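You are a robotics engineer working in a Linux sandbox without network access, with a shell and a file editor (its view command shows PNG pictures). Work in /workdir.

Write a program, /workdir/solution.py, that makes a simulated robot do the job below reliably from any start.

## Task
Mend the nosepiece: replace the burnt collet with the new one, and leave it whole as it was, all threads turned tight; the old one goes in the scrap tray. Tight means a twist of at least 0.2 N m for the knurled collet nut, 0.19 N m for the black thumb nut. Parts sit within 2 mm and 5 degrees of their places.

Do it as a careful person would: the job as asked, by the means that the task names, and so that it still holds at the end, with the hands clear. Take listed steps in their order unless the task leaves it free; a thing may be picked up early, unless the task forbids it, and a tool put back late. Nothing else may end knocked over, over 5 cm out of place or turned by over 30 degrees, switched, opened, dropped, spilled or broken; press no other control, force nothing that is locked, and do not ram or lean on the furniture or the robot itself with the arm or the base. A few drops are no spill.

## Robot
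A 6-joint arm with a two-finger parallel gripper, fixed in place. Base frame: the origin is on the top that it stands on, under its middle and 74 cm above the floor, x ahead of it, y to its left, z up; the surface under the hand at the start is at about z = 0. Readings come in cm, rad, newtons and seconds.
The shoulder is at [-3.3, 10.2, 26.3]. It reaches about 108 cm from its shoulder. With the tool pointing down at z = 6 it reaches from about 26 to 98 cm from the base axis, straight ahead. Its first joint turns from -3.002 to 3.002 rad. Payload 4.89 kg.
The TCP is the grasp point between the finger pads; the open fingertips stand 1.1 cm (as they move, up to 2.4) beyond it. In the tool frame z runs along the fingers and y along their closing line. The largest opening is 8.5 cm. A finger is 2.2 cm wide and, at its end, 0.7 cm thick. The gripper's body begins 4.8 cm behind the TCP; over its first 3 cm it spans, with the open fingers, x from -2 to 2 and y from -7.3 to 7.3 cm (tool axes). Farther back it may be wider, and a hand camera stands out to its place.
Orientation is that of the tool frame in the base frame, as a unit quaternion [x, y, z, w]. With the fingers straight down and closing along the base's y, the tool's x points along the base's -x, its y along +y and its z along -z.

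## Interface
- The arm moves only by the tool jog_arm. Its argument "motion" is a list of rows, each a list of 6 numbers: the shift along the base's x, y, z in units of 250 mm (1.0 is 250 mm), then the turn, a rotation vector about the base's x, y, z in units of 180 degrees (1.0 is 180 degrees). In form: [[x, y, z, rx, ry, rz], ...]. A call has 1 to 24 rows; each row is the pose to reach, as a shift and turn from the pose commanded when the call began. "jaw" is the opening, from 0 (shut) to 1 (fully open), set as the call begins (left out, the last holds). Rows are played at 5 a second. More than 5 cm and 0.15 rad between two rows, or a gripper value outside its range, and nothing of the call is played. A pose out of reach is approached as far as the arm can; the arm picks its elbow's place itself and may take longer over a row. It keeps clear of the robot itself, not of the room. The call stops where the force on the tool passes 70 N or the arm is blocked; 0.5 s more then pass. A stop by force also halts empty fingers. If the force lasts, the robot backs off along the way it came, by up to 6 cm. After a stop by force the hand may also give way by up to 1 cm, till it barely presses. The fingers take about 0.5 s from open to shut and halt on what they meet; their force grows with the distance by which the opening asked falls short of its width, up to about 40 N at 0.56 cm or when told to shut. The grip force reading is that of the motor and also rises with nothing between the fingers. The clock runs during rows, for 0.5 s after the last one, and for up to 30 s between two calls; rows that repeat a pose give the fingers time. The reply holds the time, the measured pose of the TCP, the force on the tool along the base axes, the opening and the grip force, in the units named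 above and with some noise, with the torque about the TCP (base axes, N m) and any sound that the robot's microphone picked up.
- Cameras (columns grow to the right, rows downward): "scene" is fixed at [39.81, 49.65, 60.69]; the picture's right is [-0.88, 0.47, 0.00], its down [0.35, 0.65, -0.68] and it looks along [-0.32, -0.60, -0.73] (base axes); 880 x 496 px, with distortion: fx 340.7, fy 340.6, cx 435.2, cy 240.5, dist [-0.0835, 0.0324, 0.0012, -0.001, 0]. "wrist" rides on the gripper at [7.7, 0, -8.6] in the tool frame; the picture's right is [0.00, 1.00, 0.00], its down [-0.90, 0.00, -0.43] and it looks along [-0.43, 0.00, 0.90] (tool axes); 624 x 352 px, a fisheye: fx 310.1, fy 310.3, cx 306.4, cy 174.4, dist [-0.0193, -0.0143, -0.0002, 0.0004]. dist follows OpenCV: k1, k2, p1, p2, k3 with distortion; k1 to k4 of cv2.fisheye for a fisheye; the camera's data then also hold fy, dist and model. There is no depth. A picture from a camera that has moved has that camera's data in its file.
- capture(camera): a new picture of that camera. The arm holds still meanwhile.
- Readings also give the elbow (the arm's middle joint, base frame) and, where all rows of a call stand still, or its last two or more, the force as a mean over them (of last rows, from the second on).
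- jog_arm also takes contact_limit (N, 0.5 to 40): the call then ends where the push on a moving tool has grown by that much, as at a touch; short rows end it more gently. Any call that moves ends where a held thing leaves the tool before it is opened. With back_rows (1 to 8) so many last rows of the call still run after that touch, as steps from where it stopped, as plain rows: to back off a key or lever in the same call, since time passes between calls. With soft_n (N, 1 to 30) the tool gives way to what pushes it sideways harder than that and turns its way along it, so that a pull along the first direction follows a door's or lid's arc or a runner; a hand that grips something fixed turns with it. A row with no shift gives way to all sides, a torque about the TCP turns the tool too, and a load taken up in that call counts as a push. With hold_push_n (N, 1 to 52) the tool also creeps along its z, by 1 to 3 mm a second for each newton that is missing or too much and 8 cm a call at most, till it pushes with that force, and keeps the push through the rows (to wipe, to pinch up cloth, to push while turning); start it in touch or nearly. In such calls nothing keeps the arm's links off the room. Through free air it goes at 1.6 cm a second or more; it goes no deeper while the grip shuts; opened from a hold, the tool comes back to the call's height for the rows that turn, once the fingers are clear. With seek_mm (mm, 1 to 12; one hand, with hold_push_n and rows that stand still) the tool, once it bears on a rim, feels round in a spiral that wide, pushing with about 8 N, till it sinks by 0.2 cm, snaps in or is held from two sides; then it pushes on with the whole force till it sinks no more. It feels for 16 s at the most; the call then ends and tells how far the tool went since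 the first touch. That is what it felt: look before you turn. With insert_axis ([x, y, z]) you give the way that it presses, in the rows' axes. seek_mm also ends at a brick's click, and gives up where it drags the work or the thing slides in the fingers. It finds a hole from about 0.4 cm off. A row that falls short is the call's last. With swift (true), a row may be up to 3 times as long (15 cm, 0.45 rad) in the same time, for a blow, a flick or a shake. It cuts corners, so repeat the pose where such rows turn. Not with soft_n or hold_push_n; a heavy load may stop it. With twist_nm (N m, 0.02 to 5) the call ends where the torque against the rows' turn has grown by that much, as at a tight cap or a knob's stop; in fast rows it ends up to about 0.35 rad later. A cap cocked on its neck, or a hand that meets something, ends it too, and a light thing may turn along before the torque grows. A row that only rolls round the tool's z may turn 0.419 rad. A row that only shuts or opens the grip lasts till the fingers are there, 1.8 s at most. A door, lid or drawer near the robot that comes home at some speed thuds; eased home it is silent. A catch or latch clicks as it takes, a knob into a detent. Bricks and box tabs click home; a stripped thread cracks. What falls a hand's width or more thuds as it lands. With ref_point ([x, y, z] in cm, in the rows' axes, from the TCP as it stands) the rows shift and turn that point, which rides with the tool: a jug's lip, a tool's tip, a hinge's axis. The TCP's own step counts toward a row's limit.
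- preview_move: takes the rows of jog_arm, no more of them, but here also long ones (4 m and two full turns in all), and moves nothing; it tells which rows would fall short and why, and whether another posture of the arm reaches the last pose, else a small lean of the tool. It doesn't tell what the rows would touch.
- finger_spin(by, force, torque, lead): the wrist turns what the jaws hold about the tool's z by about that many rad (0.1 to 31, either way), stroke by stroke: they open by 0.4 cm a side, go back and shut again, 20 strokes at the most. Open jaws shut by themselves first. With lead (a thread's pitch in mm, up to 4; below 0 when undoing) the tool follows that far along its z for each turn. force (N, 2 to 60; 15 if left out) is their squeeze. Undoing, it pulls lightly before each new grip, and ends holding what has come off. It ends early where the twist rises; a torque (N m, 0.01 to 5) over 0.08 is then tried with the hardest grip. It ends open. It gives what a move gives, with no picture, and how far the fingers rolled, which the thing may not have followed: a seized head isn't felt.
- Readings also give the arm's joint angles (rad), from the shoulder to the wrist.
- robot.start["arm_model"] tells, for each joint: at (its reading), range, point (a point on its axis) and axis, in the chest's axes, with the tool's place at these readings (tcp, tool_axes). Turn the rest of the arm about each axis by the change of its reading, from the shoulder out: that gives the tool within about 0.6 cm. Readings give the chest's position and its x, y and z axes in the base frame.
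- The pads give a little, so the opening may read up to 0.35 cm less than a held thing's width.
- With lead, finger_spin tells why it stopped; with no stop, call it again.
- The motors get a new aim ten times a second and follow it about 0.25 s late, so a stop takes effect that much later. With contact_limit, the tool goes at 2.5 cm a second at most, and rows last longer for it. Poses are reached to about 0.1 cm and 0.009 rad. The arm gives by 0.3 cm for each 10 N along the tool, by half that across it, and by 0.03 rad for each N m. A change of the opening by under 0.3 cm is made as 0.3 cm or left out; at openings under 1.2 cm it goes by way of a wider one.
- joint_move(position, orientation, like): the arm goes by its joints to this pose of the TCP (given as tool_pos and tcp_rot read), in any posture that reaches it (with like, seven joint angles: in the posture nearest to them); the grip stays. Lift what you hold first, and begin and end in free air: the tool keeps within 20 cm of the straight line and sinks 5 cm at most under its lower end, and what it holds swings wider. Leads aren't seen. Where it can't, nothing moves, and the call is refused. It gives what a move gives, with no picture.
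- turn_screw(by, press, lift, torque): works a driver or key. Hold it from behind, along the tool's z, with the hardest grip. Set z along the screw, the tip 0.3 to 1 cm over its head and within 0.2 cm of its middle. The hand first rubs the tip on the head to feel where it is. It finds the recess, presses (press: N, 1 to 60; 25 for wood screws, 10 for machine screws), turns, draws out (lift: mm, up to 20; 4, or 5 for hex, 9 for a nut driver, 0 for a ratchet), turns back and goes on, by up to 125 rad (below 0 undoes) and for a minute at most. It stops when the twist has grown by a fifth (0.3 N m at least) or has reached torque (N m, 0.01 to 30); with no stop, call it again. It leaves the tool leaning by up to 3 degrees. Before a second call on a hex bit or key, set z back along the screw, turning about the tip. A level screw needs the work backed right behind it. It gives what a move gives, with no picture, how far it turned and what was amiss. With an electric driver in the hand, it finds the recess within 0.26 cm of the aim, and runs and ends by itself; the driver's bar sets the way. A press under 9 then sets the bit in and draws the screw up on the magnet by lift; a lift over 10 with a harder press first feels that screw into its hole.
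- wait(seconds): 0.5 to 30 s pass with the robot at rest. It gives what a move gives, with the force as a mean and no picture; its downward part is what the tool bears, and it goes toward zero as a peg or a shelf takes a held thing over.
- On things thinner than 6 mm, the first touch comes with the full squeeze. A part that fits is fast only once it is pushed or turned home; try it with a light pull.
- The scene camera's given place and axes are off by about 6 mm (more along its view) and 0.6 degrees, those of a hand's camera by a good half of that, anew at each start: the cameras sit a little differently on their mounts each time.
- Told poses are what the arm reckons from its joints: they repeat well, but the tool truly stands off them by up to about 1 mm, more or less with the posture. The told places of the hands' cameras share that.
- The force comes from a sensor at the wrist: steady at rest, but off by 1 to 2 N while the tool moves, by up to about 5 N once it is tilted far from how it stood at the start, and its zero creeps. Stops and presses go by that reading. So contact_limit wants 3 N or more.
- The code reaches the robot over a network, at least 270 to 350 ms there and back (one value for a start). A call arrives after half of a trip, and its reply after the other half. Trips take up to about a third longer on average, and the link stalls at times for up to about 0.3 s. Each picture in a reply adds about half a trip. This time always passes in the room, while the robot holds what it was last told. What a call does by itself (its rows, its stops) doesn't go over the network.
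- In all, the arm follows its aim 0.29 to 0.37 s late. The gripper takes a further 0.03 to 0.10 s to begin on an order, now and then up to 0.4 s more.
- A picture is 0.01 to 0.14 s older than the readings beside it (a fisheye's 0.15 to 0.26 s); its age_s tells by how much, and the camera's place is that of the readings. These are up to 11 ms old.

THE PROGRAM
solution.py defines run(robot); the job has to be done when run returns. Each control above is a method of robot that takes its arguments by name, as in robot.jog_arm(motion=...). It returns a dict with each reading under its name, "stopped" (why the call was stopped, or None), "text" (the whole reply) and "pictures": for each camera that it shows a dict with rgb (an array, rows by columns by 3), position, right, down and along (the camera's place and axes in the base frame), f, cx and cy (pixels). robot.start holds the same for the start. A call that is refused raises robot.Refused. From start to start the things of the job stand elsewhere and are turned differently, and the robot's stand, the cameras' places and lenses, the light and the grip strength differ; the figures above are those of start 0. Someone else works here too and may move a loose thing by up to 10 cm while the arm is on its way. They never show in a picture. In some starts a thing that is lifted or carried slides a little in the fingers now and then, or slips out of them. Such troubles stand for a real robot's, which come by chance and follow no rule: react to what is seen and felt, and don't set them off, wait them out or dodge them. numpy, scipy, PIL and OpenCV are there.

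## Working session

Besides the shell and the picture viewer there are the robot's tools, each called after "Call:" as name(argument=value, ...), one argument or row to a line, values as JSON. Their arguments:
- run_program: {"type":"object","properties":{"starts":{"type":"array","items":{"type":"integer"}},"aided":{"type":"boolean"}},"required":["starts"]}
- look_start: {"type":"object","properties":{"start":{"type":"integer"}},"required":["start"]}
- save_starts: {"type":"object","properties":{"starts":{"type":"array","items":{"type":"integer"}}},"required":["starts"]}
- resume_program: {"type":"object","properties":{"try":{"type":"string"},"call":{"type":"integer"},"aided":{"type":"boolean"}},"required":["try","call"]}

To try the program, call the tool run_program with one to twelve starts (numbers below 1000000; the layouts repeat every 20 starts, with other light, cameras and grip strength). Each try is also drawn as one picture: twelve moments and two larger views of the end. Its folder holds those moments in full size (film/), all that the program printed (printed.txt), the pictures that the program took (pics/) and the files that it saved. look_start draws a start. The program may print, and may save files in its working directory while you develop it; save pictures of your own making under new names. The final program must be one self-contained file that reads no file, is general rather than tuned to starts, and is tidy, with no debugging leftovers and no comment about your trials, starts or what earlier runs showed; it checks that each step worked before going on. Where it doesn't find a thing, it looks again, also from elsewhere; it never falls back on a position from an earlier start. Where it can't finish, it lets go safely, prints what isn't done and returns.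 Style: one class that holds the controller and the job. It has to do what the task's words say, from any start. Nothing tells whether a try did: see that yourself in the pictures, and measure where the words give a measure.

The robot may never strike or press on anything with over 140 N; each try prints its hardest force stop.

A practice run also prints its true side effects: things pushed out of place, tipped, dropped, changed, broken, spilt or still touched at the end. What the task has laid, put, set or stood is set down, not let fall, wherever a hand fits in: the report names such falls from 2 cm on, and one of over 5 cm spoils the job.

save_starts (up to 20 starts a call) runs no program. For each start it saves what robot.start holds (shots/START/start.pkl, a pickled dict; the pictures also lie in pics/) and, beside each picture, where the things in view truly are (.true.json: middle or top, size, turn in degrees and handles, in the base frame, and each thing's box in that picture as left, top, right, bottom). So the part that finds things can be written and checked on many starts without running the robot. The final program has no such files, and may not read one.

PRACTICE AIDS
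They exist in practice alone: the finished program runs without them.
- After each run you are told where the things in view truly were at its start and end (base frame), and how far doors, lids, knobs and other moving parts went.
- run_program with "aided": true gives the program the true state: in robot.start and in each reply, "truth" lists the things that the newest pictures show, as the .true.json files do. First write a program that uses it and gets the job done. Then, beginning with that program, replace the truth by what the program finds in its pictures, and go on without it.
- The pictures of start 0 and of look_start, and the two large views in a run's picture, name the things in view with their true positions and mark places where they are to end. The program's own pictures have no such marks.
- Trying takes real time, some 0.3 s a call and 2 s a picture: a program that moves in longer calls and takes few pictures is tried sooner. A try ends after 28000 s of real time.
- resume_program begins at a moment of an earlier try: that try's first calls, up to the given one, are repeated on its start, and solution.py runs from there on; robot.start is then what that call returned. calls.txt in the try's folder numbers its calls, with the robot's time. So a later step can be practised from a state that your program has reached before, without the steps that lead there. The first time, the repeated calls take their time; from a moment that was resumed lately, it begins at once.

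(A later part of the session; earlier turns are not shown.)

View /workdir/viz/scene0.png

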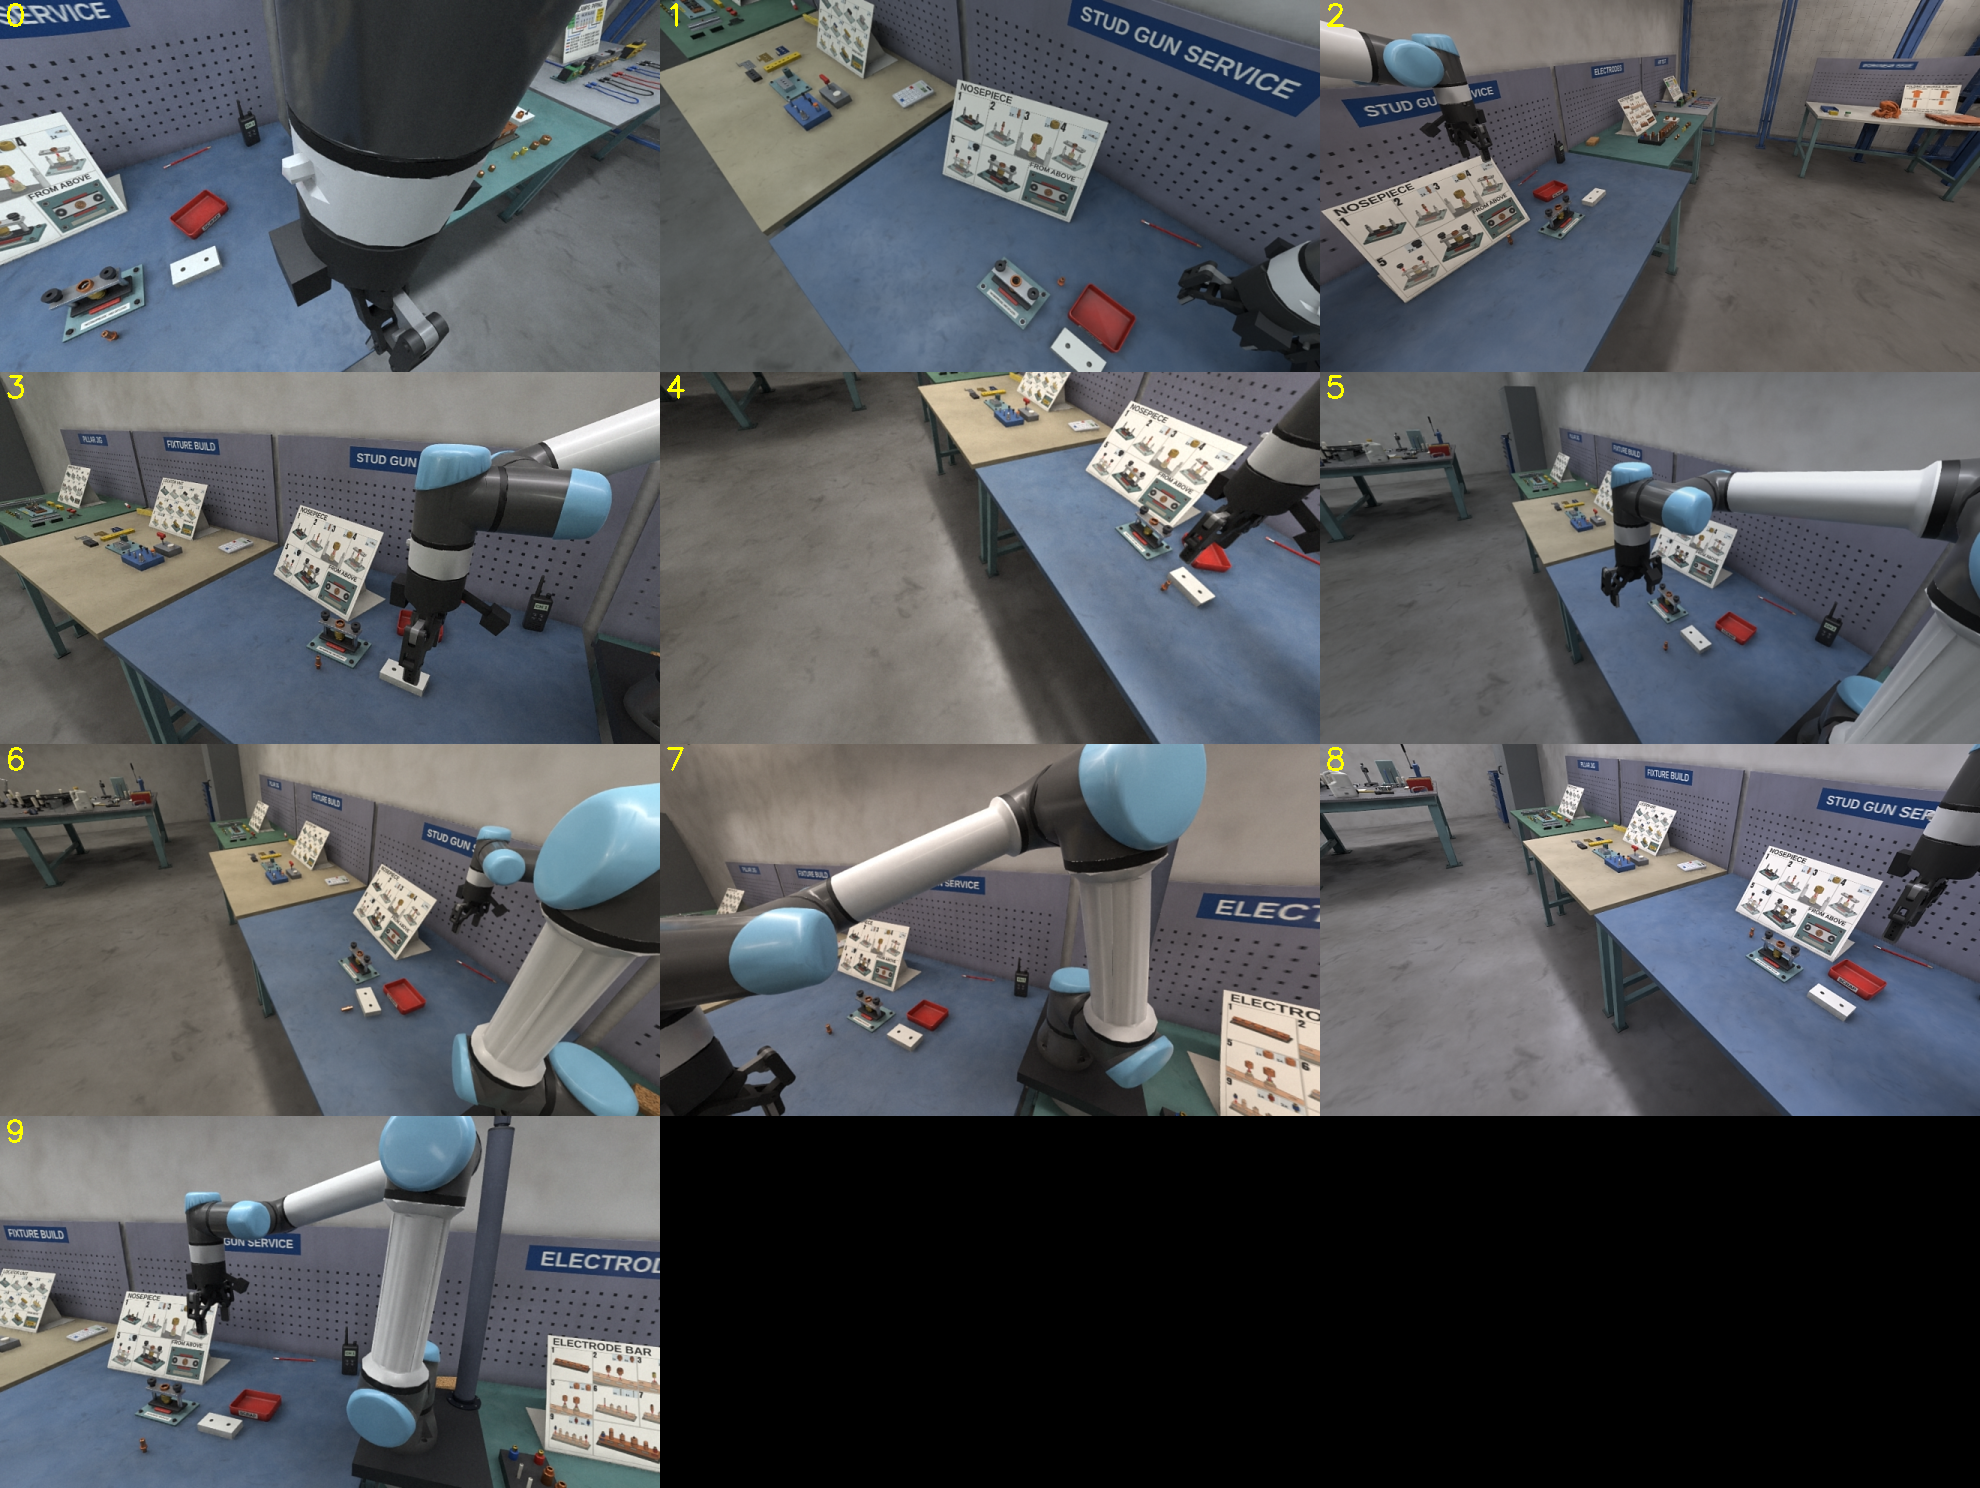

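View /workdir/viz/scene1.png

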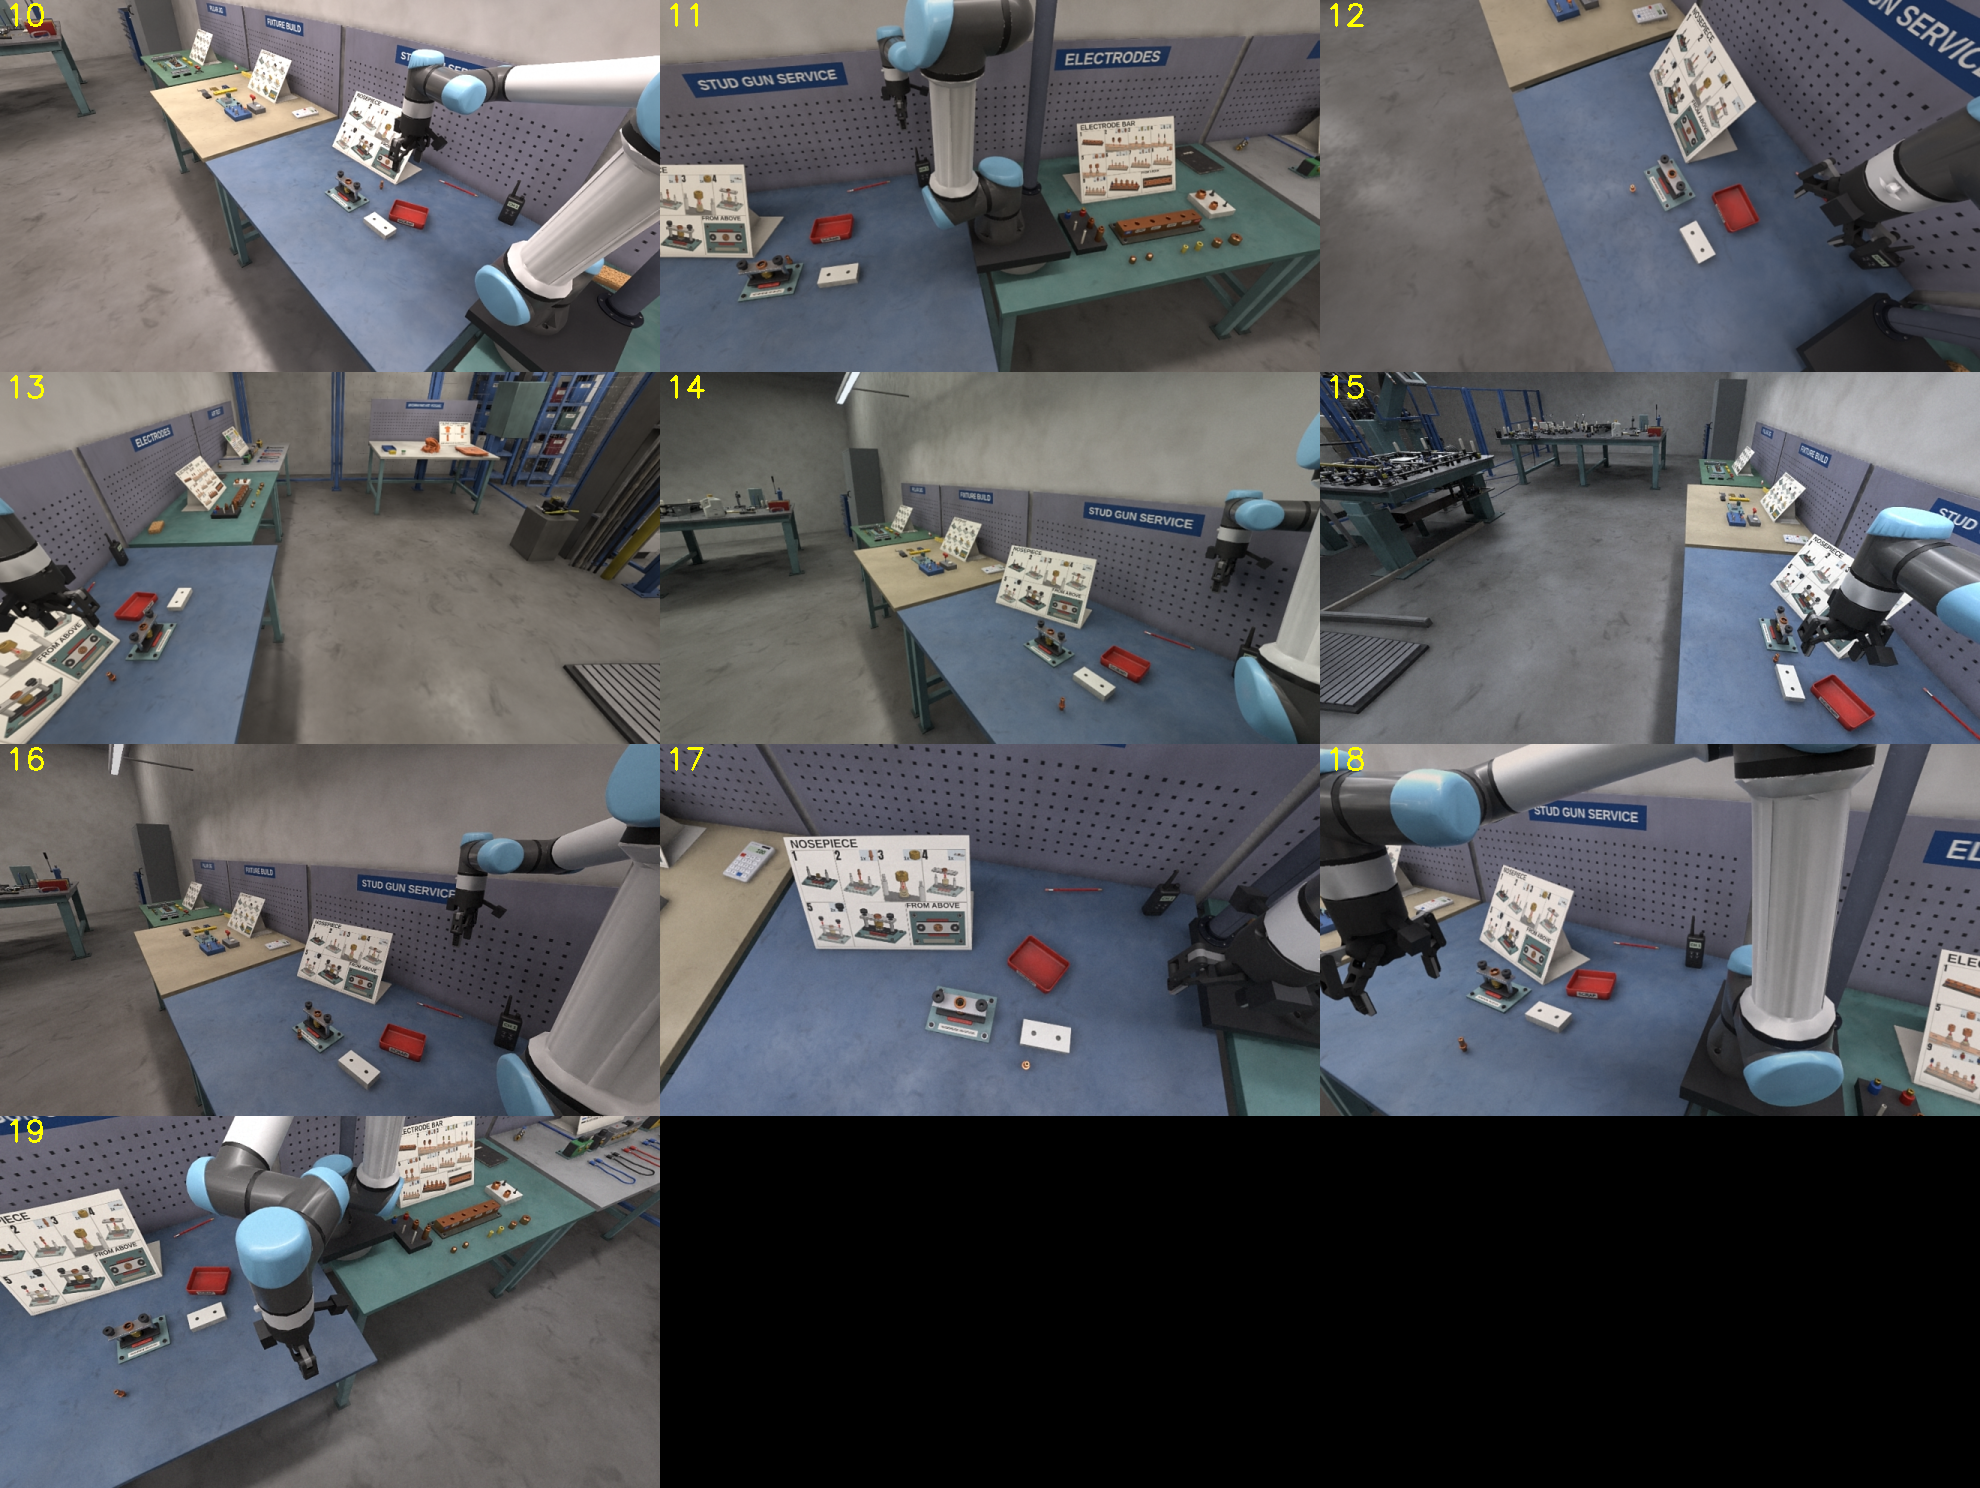

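```bash
cd /workdir; mkdir -p dev; cat > dev/base.py <<'EOF'
import numpy as np, json, pickle
from scipy.spatial.transform import Rotation as Rot
def down(yaw_deg):
    return Rot.from_euler('z',yaw_deg,degrees=True)*Rot.from_quat([0,1,0,0])
class B:
    def __init__(s,robot):
        s.r=robot; s.last=robot.start
        s.p=np.array(robot.start['tool_pos'],float); s.R=Rot.from_quat(robot.start['tcp_rot']); s.n=0
    def go(s,p=None,R=None,step=4.0,astep=0.13,hold=0,**kw):
        p=s.p if p is None else np.array(p,float); R=s.R if R is None else R
        d=p-s.p; rv=(R*s.R.inv()).as_rotvec()
        n=max(1,int(np.ceil(max(np.linalg.norm(d)/step,np.linalg.norm(rv)/astep))))
        done=0
        while done<n:
            k=min(24-hold,n-done)
            rows=[list(d*(i+1)/n/25)+list(rv*(i+1)/n/np.pi) for i in range(k)]
            if done+k==n: rows+= [rows[-1]]*hold
            s.last=s.r.jog_arm(motion=rows,**kw); done+=k
            if s.last['stopped']:
                print('stopped',s.last['stopped']); s.sync(); return s.last
        s.p=p; s.R=R
        return s.last
    def sync(s):
        s.p=np.array(s.last['tool_pos'],float); s.R=Rot.from_quat(s.last['tcp_rot'])
    def cam(s,target,dist,az,el,**kw):
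        # camera at dist from target, looking in azimuth az, el deg below horizontal
        R=down(az)*Rot.from_euler('y',0,degrees=True)
        tilt=64.3-el
        R=Rot.from_euler('z',az,degrees=True)*Rot.from_euler('y',-tilt,degrees=True)*Rot.from_quat([0,1,0,0])
        al=R.apply([-0.433,0,0.901]); c=np.array(target)-al*dist
        return s.go(c-R.apply([7.7,0,-8.6]),R,**kw)
    def snap(s,cam='wrist'):
        r=s.r.capture(camera=cam); s.n+=1
        return r
    def show(s,tag=''):
        print('##',tag,s.last['text'].replace('\n',' | '))
EOF
cat dev/base.py > solution.py; cat >> solution.py <<'EOF'
def run(robot):
    b=B(robot)
    b.go([65,10,30],down(0)); b.show(); print(b.last.keys(), list(b.last['pictures'].keys()) if b.last.get('pictures') else None)
    r=b.snap(); print(r['text']); print(r.keys()); print(r.get('truth'))
    b.cam([75,10,6],22,0,64); b.snap(); b.show()
    b.cam([75,10,6],22,-90,64); b.snap()
    b.cam([75,10,6],20,-90,40); b.snap()
    b.cam([75,10,6],20,-60,30); b.snap()
    b.cam([75,10,6],20,-90,88); b.snap()
    b.cam([73.3,19.8,2],18,-90,50); b.snap()
    b.cam([73.3,19.8,2],18,-90,85); b.snap()
    b.go([70,10,30],down(-90))
    b.cam([90,-17,14],36,-85,25); b.snap(); b.show()
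    b.cam([98,-17,18],22,-85,25); b.snap()
    b.cam([84,-17,18],22,-85,25); b.snap()
    b.cam([84,-13,9],22,-85,45); b.snap()
    b.go([70,10,30],down(-90))
    b.cam([55,12,1],20,-90,64); b.snap()
    b.cam([51,-3,1],22,-90,64); b.snap()
EOF
```

```text
(no output)
```

Call:
run_program(
  starts=[0],
  aided=true,
)

```text
start 0: the program ran to its end; ended at 47 s after 30 calls; force stops 0; side effects: none; picture: runs/003_start0/film.png
truly, at the start (base frame, cm): new collet middle [73.3, 19.8, 2.0], turned 127.0 degrees; aluminium foot middle [75.0, 10.0, 7.6], turned -180.0 degrees; knurled collet nut middle [75.0, 10.0, 5.1], turned -180.0 degrees; black thumb nut middle [79.8, 10.0, 8.6], turned -180.0 degrees; black thumb nut middle [70.2, 10.0, 8.6], turned -180.0 degrees; gun scrap top [51.2, -3.4, 0.4], turned -152.0 degrees
truly, at the end (base frame, cm): new collet middle [73.3, 19.8, 2.0], turned 127.0 degrees; aluminium foot middle [75.0, 10.0, 7.6], turned -180.0 degrees; knurled collet nut middle [75.0, 10.0, 5.1], turned -180.0 degrees; black thumb nut middle [79.8, 10.0, 8.6], turned -180.0 degrees; black thumb nut middle [70.2, 10.0, 8.6], turned -180.0 degrees; gun scrap top [51.2, -3.4, 0.4], turned -152.0 degrees; scrap tray middle [51.2, -3.4, 1.5], turned -152.0 degrees; white collet holder middle [55.0, 12.0, 1.1], turned 180.0 degrees; pencil middle [51.0, -32.0, 0.4], turned -168.0 degrees; two-way radio middle [28.0, -29.0, 9.3], turned -168.0 degrees
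chest position: [-0.01, -0.0, 26.3] | chest axes: [[1.0, -0.0001, 0.0], [0.0001, 1.0, 0.0], [0.0, 0.0, 1.0]]
dict_keys(['stopped', 'text', 'clock', 'tool_pos', 'tcp_rot', 'contact_force', 'wrist_torque', 'gripper_width', 'grip_force', 'joint angles', 'elbow', "joints allow a turn about the tool's z of", 'chest position', 'chest axes', 'truth', 'pictures']) None
taken
dict_keys(['stopped', 'text', 'taken', 'truth', 'pictures'])
[{'name': 'new collet', 'centre': [73.3, 19.8, 2.0], 'size': [1.7, 1.7, 4.0], 'yaw': 127.0, 'tilt': 0, 'foot_top_z': [0.0, 4.0]}, {'name': 'aluminium foot', 'centre': [75.0, 10.0, 7.6], 'size': [12.0, 3.4, 1.9], 'yaw': -180.0, 'tilt': 0, 'foot_top_z': [6.6, 8.5]}, {'name': 'knurled collet nut', 'centre': [75.0, 10.0, 5.1], 'size': [3.0, 3.0, 1.8], 'yaw': -180.0, 'tilt': 0, 'foot_top_z': [4.2, 6.0]}, {'name': 'black thumb nut', 'centre': [79.8, 10.0, 8.6], 'size': [2.6, 2.6, 2.2], 'yaw': -180.0, 'tilt': 0, 'foot_top_z': [7.5, 9.7]}, {'name': 'black thumb nut', 'centre': [70.2, 10.0, 8.6], 'size': [2.6, 2.6, 2.2], 'yaw': -180.0, 'tilt': 0, 'foot_top_z': [7.5, 9.7]}, {'name': 'burnt collet', 'centre': [75.0, 10.0, 5.6], 'size': [1.7, 1.7, 4.0], 'yaw': -180.0, 'tilt': 0, 'foot_top_z': [3.6, 7.6]}, {'name': 'gun scrap', 'top': [51.2, -3.4, 0.4], 'size': [12.4, 9.4], 'yaw': -152.0}, {'name': 'white collet holder', 'centre': [55.0, 12.0, 1.1], 'size': [11.0, 5.6, 2.2], 'yaw': 180.0, 'tilt': 0, 'foot_top_z': [0.0, 2.2]}, {'name': 'scrap tray', 'centre': [51.2, -3.4, 1.5], 'size': [13.0, 10.0, 3.0], 'yaw': -152.0, 'tilt': 0, 'foot_top_z': [0.0, 3.0]}]
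##  clock: 5.5 | tool_pos: [73.07, 10.0, 17.22] | tcp_rot: [-0.001, 1.0, 0.0, 0.0] | contact_force: [-0.5, 0.1, -0.6] | wrist_torque: [0.0, -0.09, 0.0] | gripper_width: 8.51 | grip_force: 0.0 | joint angles: [-0.051, 0.574, 0.0, 1.548, 2.122, 1.571, -0.052] | elbow: [29.1, -0.51, 62.0] | joints allow a turn about the tool's z of: [2.967, -2.967] | chest position: [-0.01, -0.0, 26.3] | chest axes: [[1.0, 0.0, 0.0], [0.0, 1.0, 0.0], [0.0, 0.0, 1.0]]
##  clock: 30.5 | tool_pos: [88.1, 4.1, 27.45] | tcp_rot: [0.637, 0.695, -0.226, 0.245] | contact_force: [-1.4, -1.6, 1.1] | wrist_torque: [0.27, -0.2, 0.13] | gripper_width: 8.51 | grip_force: 0.1 | joint angles: [0.072, 0.902, 0.0, 0.834, 1.745, 2.251, 1.553] | elbow: [39.21, 3.1, 52.59] | joints allow a turn about the tool's z of: [1.396, -4.538] | chest position: [-0.01, -0.0, 26.3] | chest axes: [[1.0, 0.0, 0.0], [0.0, 1.0, 0.0], [0.0, 0.0, 1.0]]
```

```bash
cd /workdir; ls runs/003_start0 runs/003_start0/pics; cat runs/003_start0/calls.txt | head -40; cat > dev/sheet.py <<'EOF'
import sys,cv2,numpy as np,glob
def sheet(files,out,cols=2,scale=1.5,crop=None):
    ims=[]
    for f in files:
        im=cv2.imread(f)
        if crop: im=im[crop[1]:crop[3],crop[0]:crop[2]]
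        im=cv2.resize(im,None,fx=scale,fy=scale,interpolation=cv2.INTER_CUBIC)
        cv2.putText(im,'/'.join(f.split('/')[-3::2])[:-4],(5,18),0,0.55,(0,255,255),1); ims.append(im)
    h=max(i.shape[0] for i in ims); w=max(i.shape[1] for i in ims)
    ims=[cv2.copyMakeBorder(i,0,h-i.shape[0],0,w-i.shape[1],0) for i in ims]
    while len(ims)%cols: ims.append(ims[0]*0)
    cv2.imwrite(out,np.vstack([np.hstack(ims[i:i+cols]) for i in range(0,len(ims),cols)]))
if __name__=='__main__':
    out=sys.argv[1]; cols=int(sys.argv[2]); sc=float(sys.argv[3]); crop=None if sys.argv[4]=='-' else list(map(int,sys.argv[4].split(',')))
    sheet(sys.argv[5:],out,cols,sc,crop)
EOF
```

```text
runs/003_start0:
calls.txt
film
film.png
pics
printed.txt
solution.py

runs/003_start0/pics:
000_scene.json
000_scene.png
000_wrist.json
000_wrist.png
002_wrist.json
002_wrist.png
005_wrist.json
005_wrist.png
007_wrist.json
007_wrist.png
010_wrist.json
010_wrist.png
012_wrist.json
012_wrist.png
015_wrist.json
015_wrist.png
017_wrist.json
017_wrist.png
020_wrist.json
020_wrist.png
024_wrist.json
024_wrist.png
026_wrist.json
026_wrist.png
029_wrist.json
029_wrist.png
031_wrist.json
031_wrist.png
035_wrist.json
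035_wrist.png
037_wrist.json
037_wrist.png
1 3.3 s jog_arm
2 3.6 s capture
3 5.5 s jog_arm
4 5.9 s capture
5 9.6 s jog_arm
6 10.0 s capture
7 12.1 s jog_arm
8 12.4 s capture
9 14.6 s jog_arm
10 14.9 s capture
11 18.7 s jog_arm
12 19.1 s capture
13 22.3 s jog_arm
14 22.6 s capture
15 24.8 s jog_arm
16 25.1 s capture
17 28.4 s jog_arm
18 30.5 s jog_arm
19 30.9 s capture
20 33.7 s jog_arm
21 34.0 s capture
22 36.9 s jog_arm
23 37.2 s capture
24 39.0 s jog_arm
25 39.3 s capture
26 41.9 s jog_arm
27 44.3 s jog_arm
28 44.6 s capture
29 46.5 s jog_arm
30 46.9 s capture
```

```bash
cd /workdir; P=runs/003_start0/pics; python3 dev/sheet.py viz/a.png 2 1.6 - $P/00[57]_wrist.png $P/01[0257]_wrist.png;  python3 dev/sheet.py viz/b.png 2 1.6 - $P/02[469]_wrist.png $P/03[157]_wrist.png
```

```text
(no output)
```

View /workdir/viz/a.png

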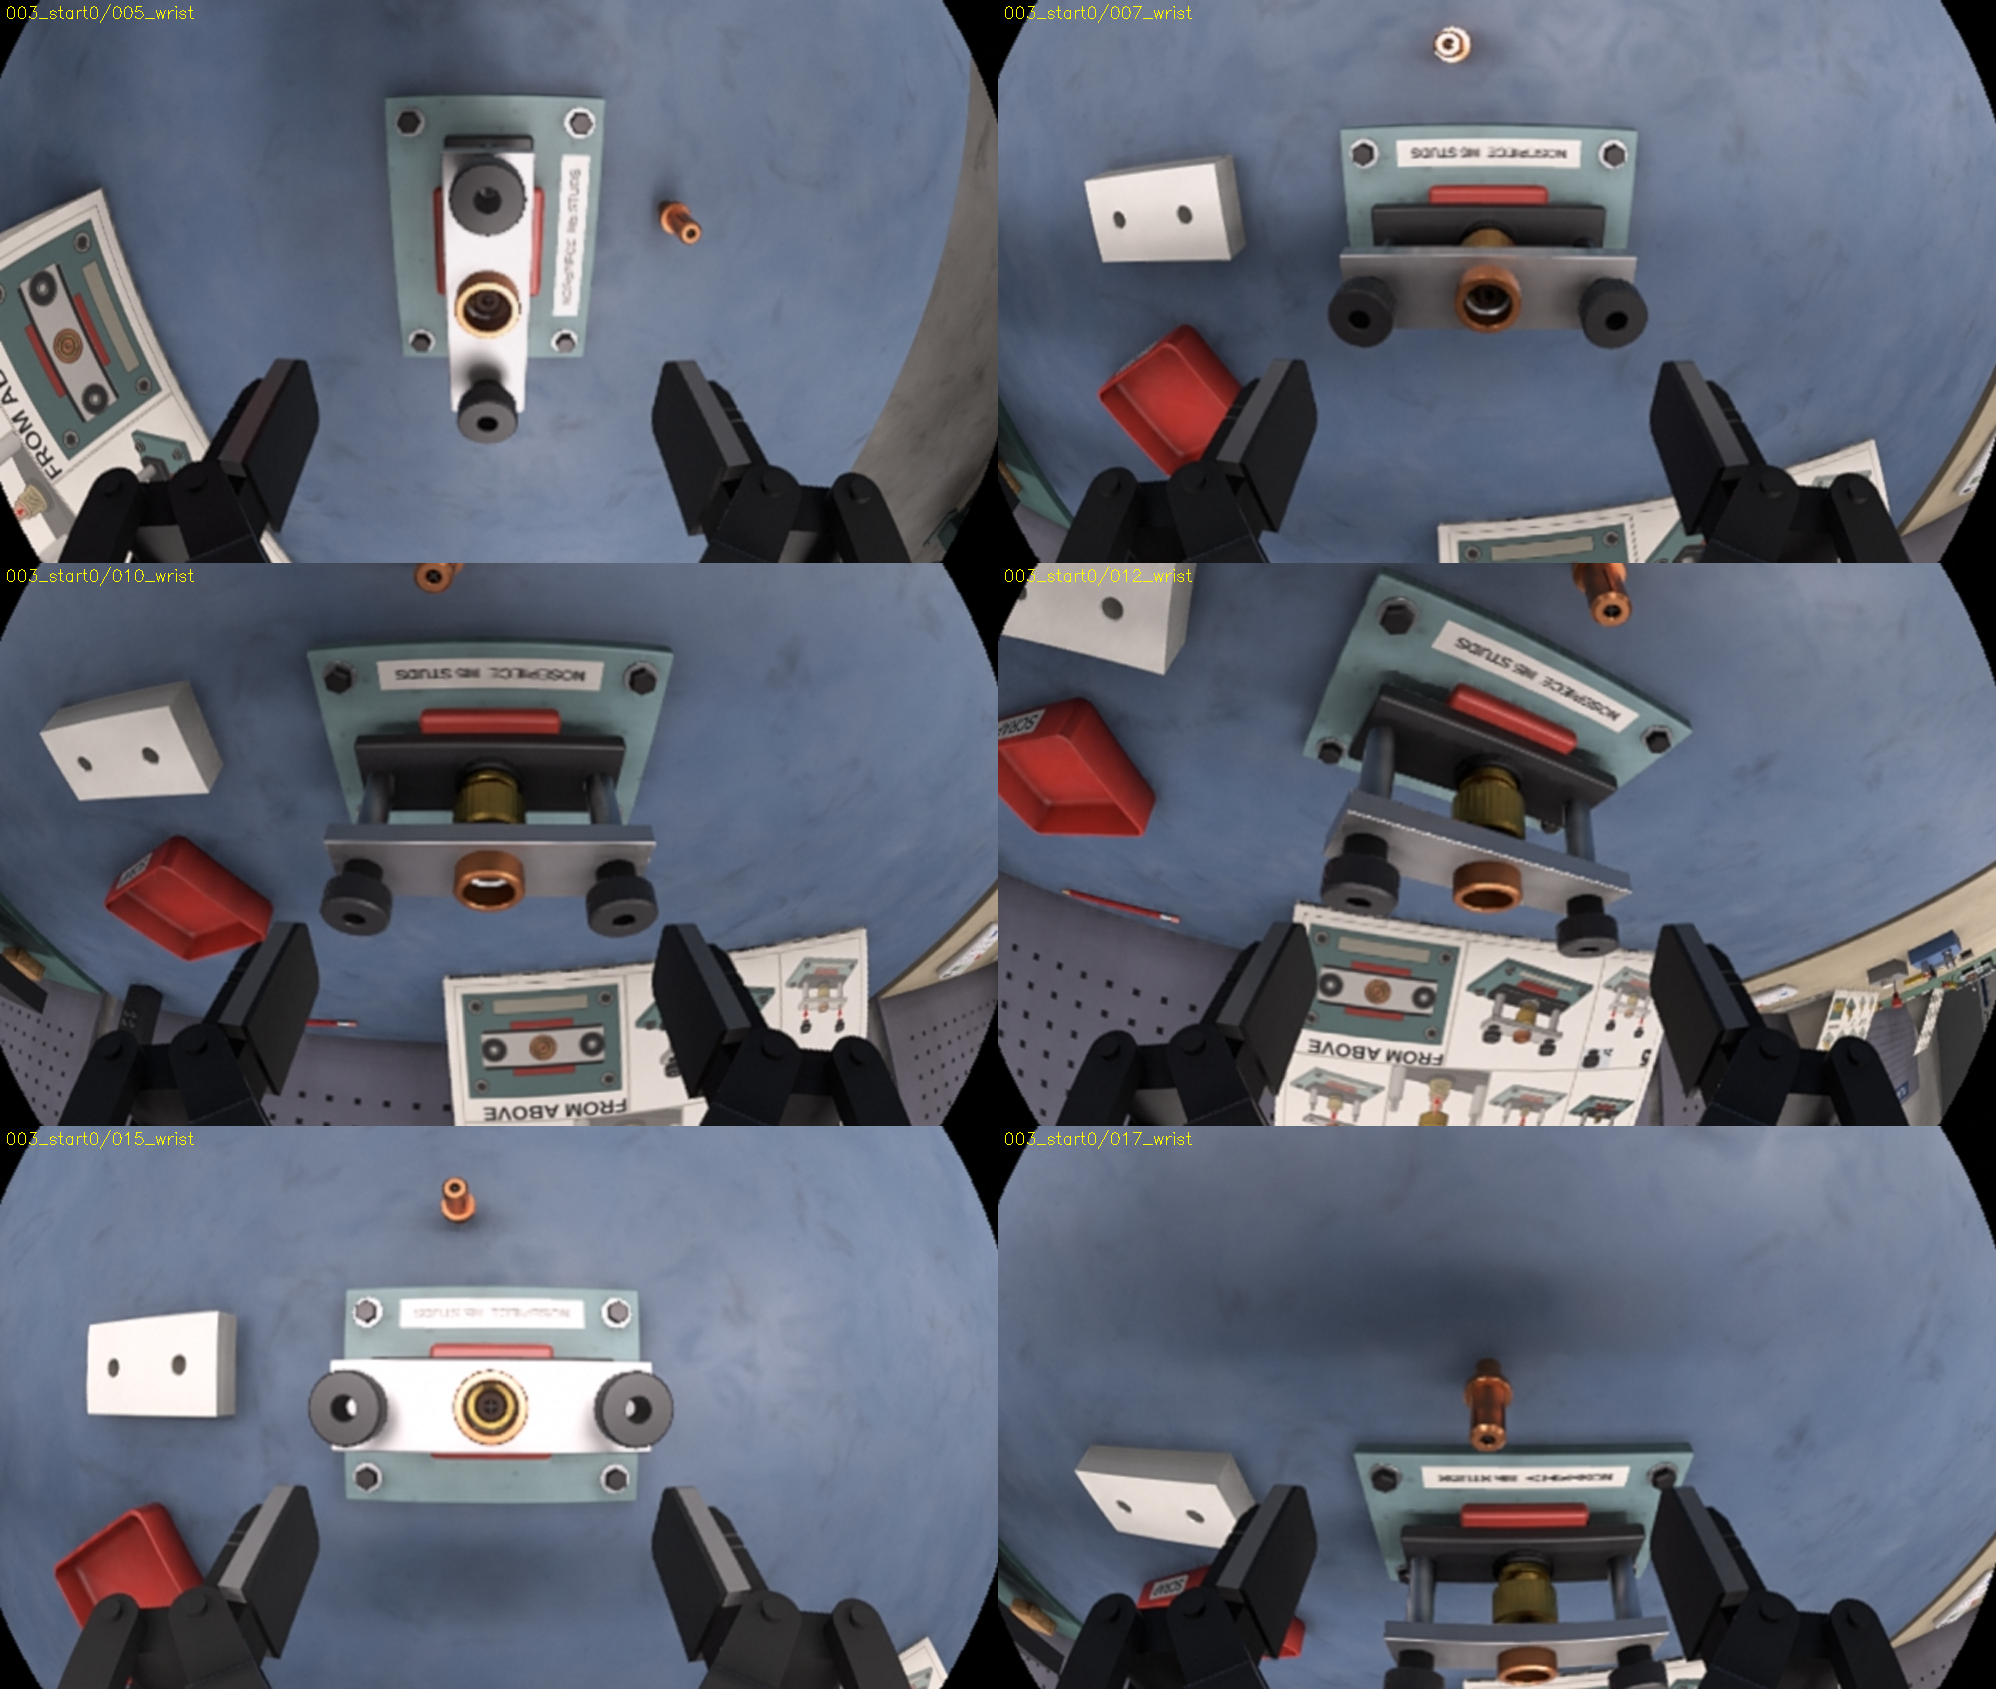

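View /workdir/viz/b.png

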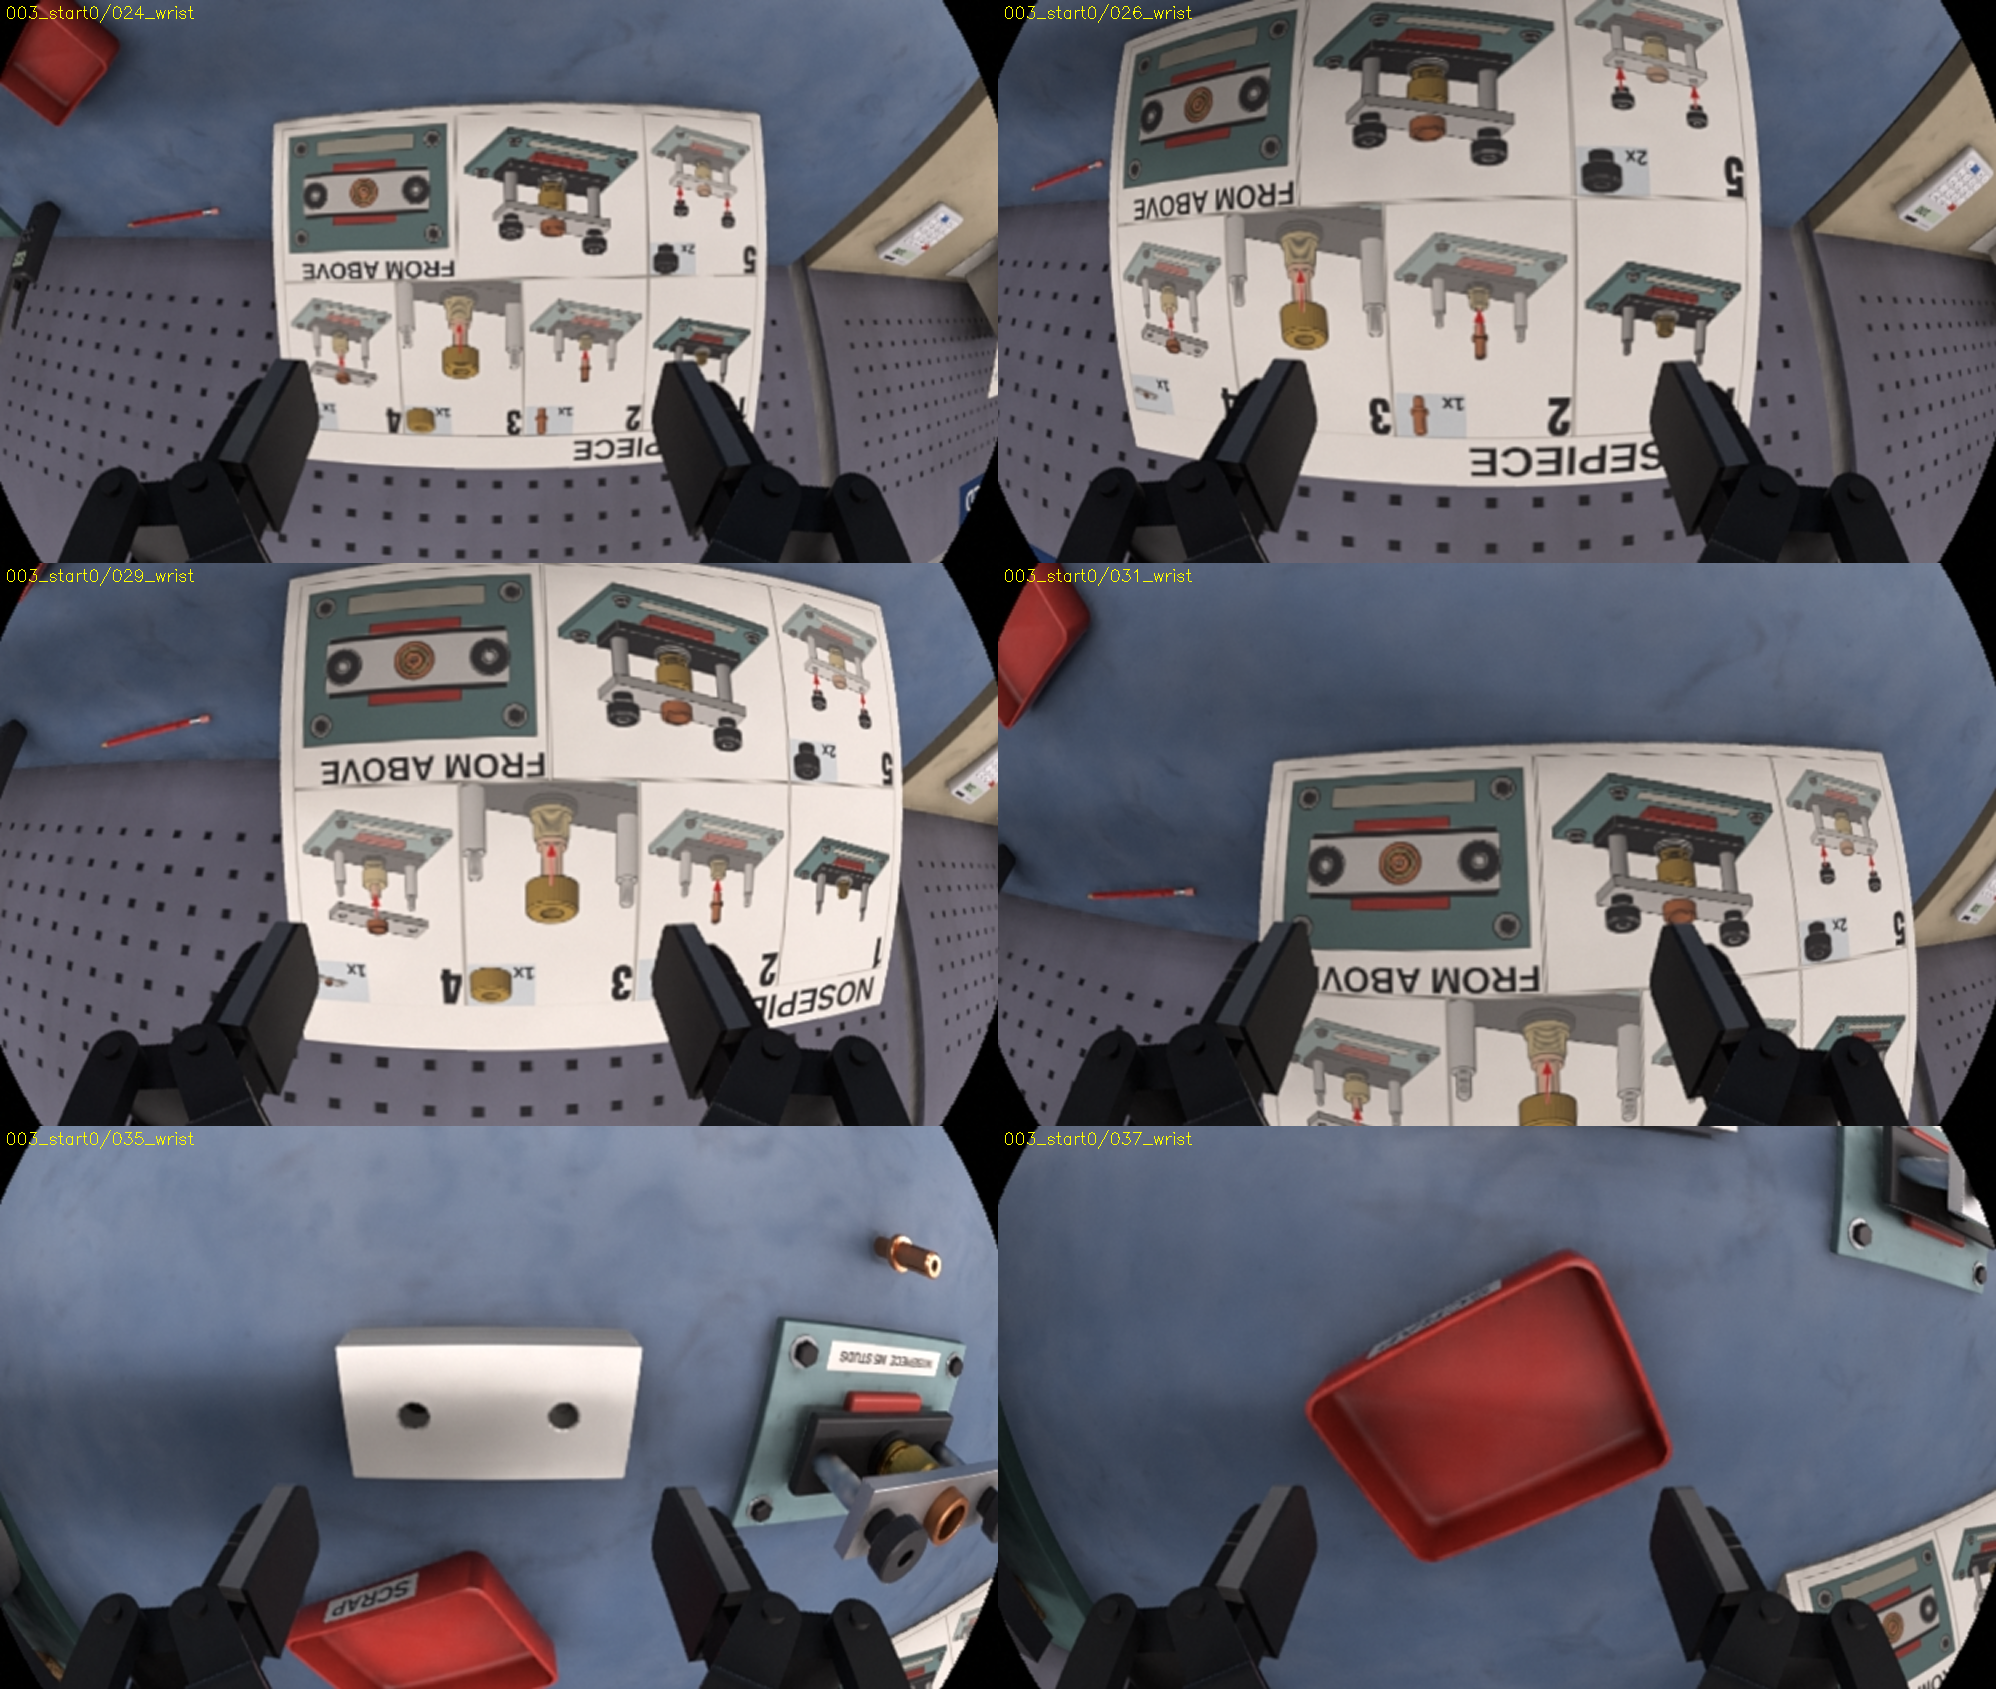

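```bash
cd /workdir; cat >> dev/base.py <<'EOF'
    def brief(s,tag='',r=None):
        r=r or s.last
        skip=('joint','elbow','chest')
        print('##',tag,' | '.join(l for l in r['text'].split('\n') if not l.startswith(skip)))
    def truth(s,*names):
        r=s.snap()
        for t in r.get('truth',[]):
            if any(n in t['name'] for n in names): print('     T',t['name'],t.get('centre'),t.get('yaw'),t.get('tilt'),t.get('foot_top_z'))
    def jaw(s,w,hold=4):
        s.last=s.r.jog_arm(motion=[[0]*6]*hold,jaw=float(np.clip(w/8.5,0,1))); return s.last
    def spin(s,**kw):
        s.last=s.r.finger_spin(**kw); s.sync(); s.brief('spin '+str(kw)); return s.last
EOF
cat dev/base.py > solution.py; cat >> solution.py <<'EOF'
def run(robot):
    b=B(robot)
    b.go([62,25,20],down(0))
    for w in (0,1.2,3.0,4.5,8.5):
        b.go([62,25,4],jaw=w/8.5,hold=3); b.brief('above'); b.snap()
        b.go([62,25,0.5],step=0.2,contact_limit=4); b.brief('touch %s'%w)
        b.last=robot.wait(seconds=0.5); b.brief()
    b.go([62,25,16]); b.go([70.2,10,16],jaw=4.2/8.5); b.truth('thumb')
    b.go([70.2,10,10.7],hold=3); b.brief('at nut'); b.snap()
    b.jaw(0,6); b.brief('closed'); b.snap()
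    b.jaw(4.2,4); b.go(R=down(90),hold=3); b.brief('open')
    b.jaw(0,6); b.brief('closed'); b.snap()
    b.jaw(4.2,4); b.go(R=down(0),hold=3); b.brief('open')
    b.spin(by=-3.14,lead=-1.25,torque=0.6); print(b.last.keys()); b.truth('thumb')
    b.spin(by=-6.28,lead=-1.25); b.truth('thumb')
    b.spin(by=-6.28,lead=-1.25); b.truth('thumb')
    b.spin(by=-6.28,lead=-1.25); b.truth('thumb')
EOF
```

```text
(no output)
```

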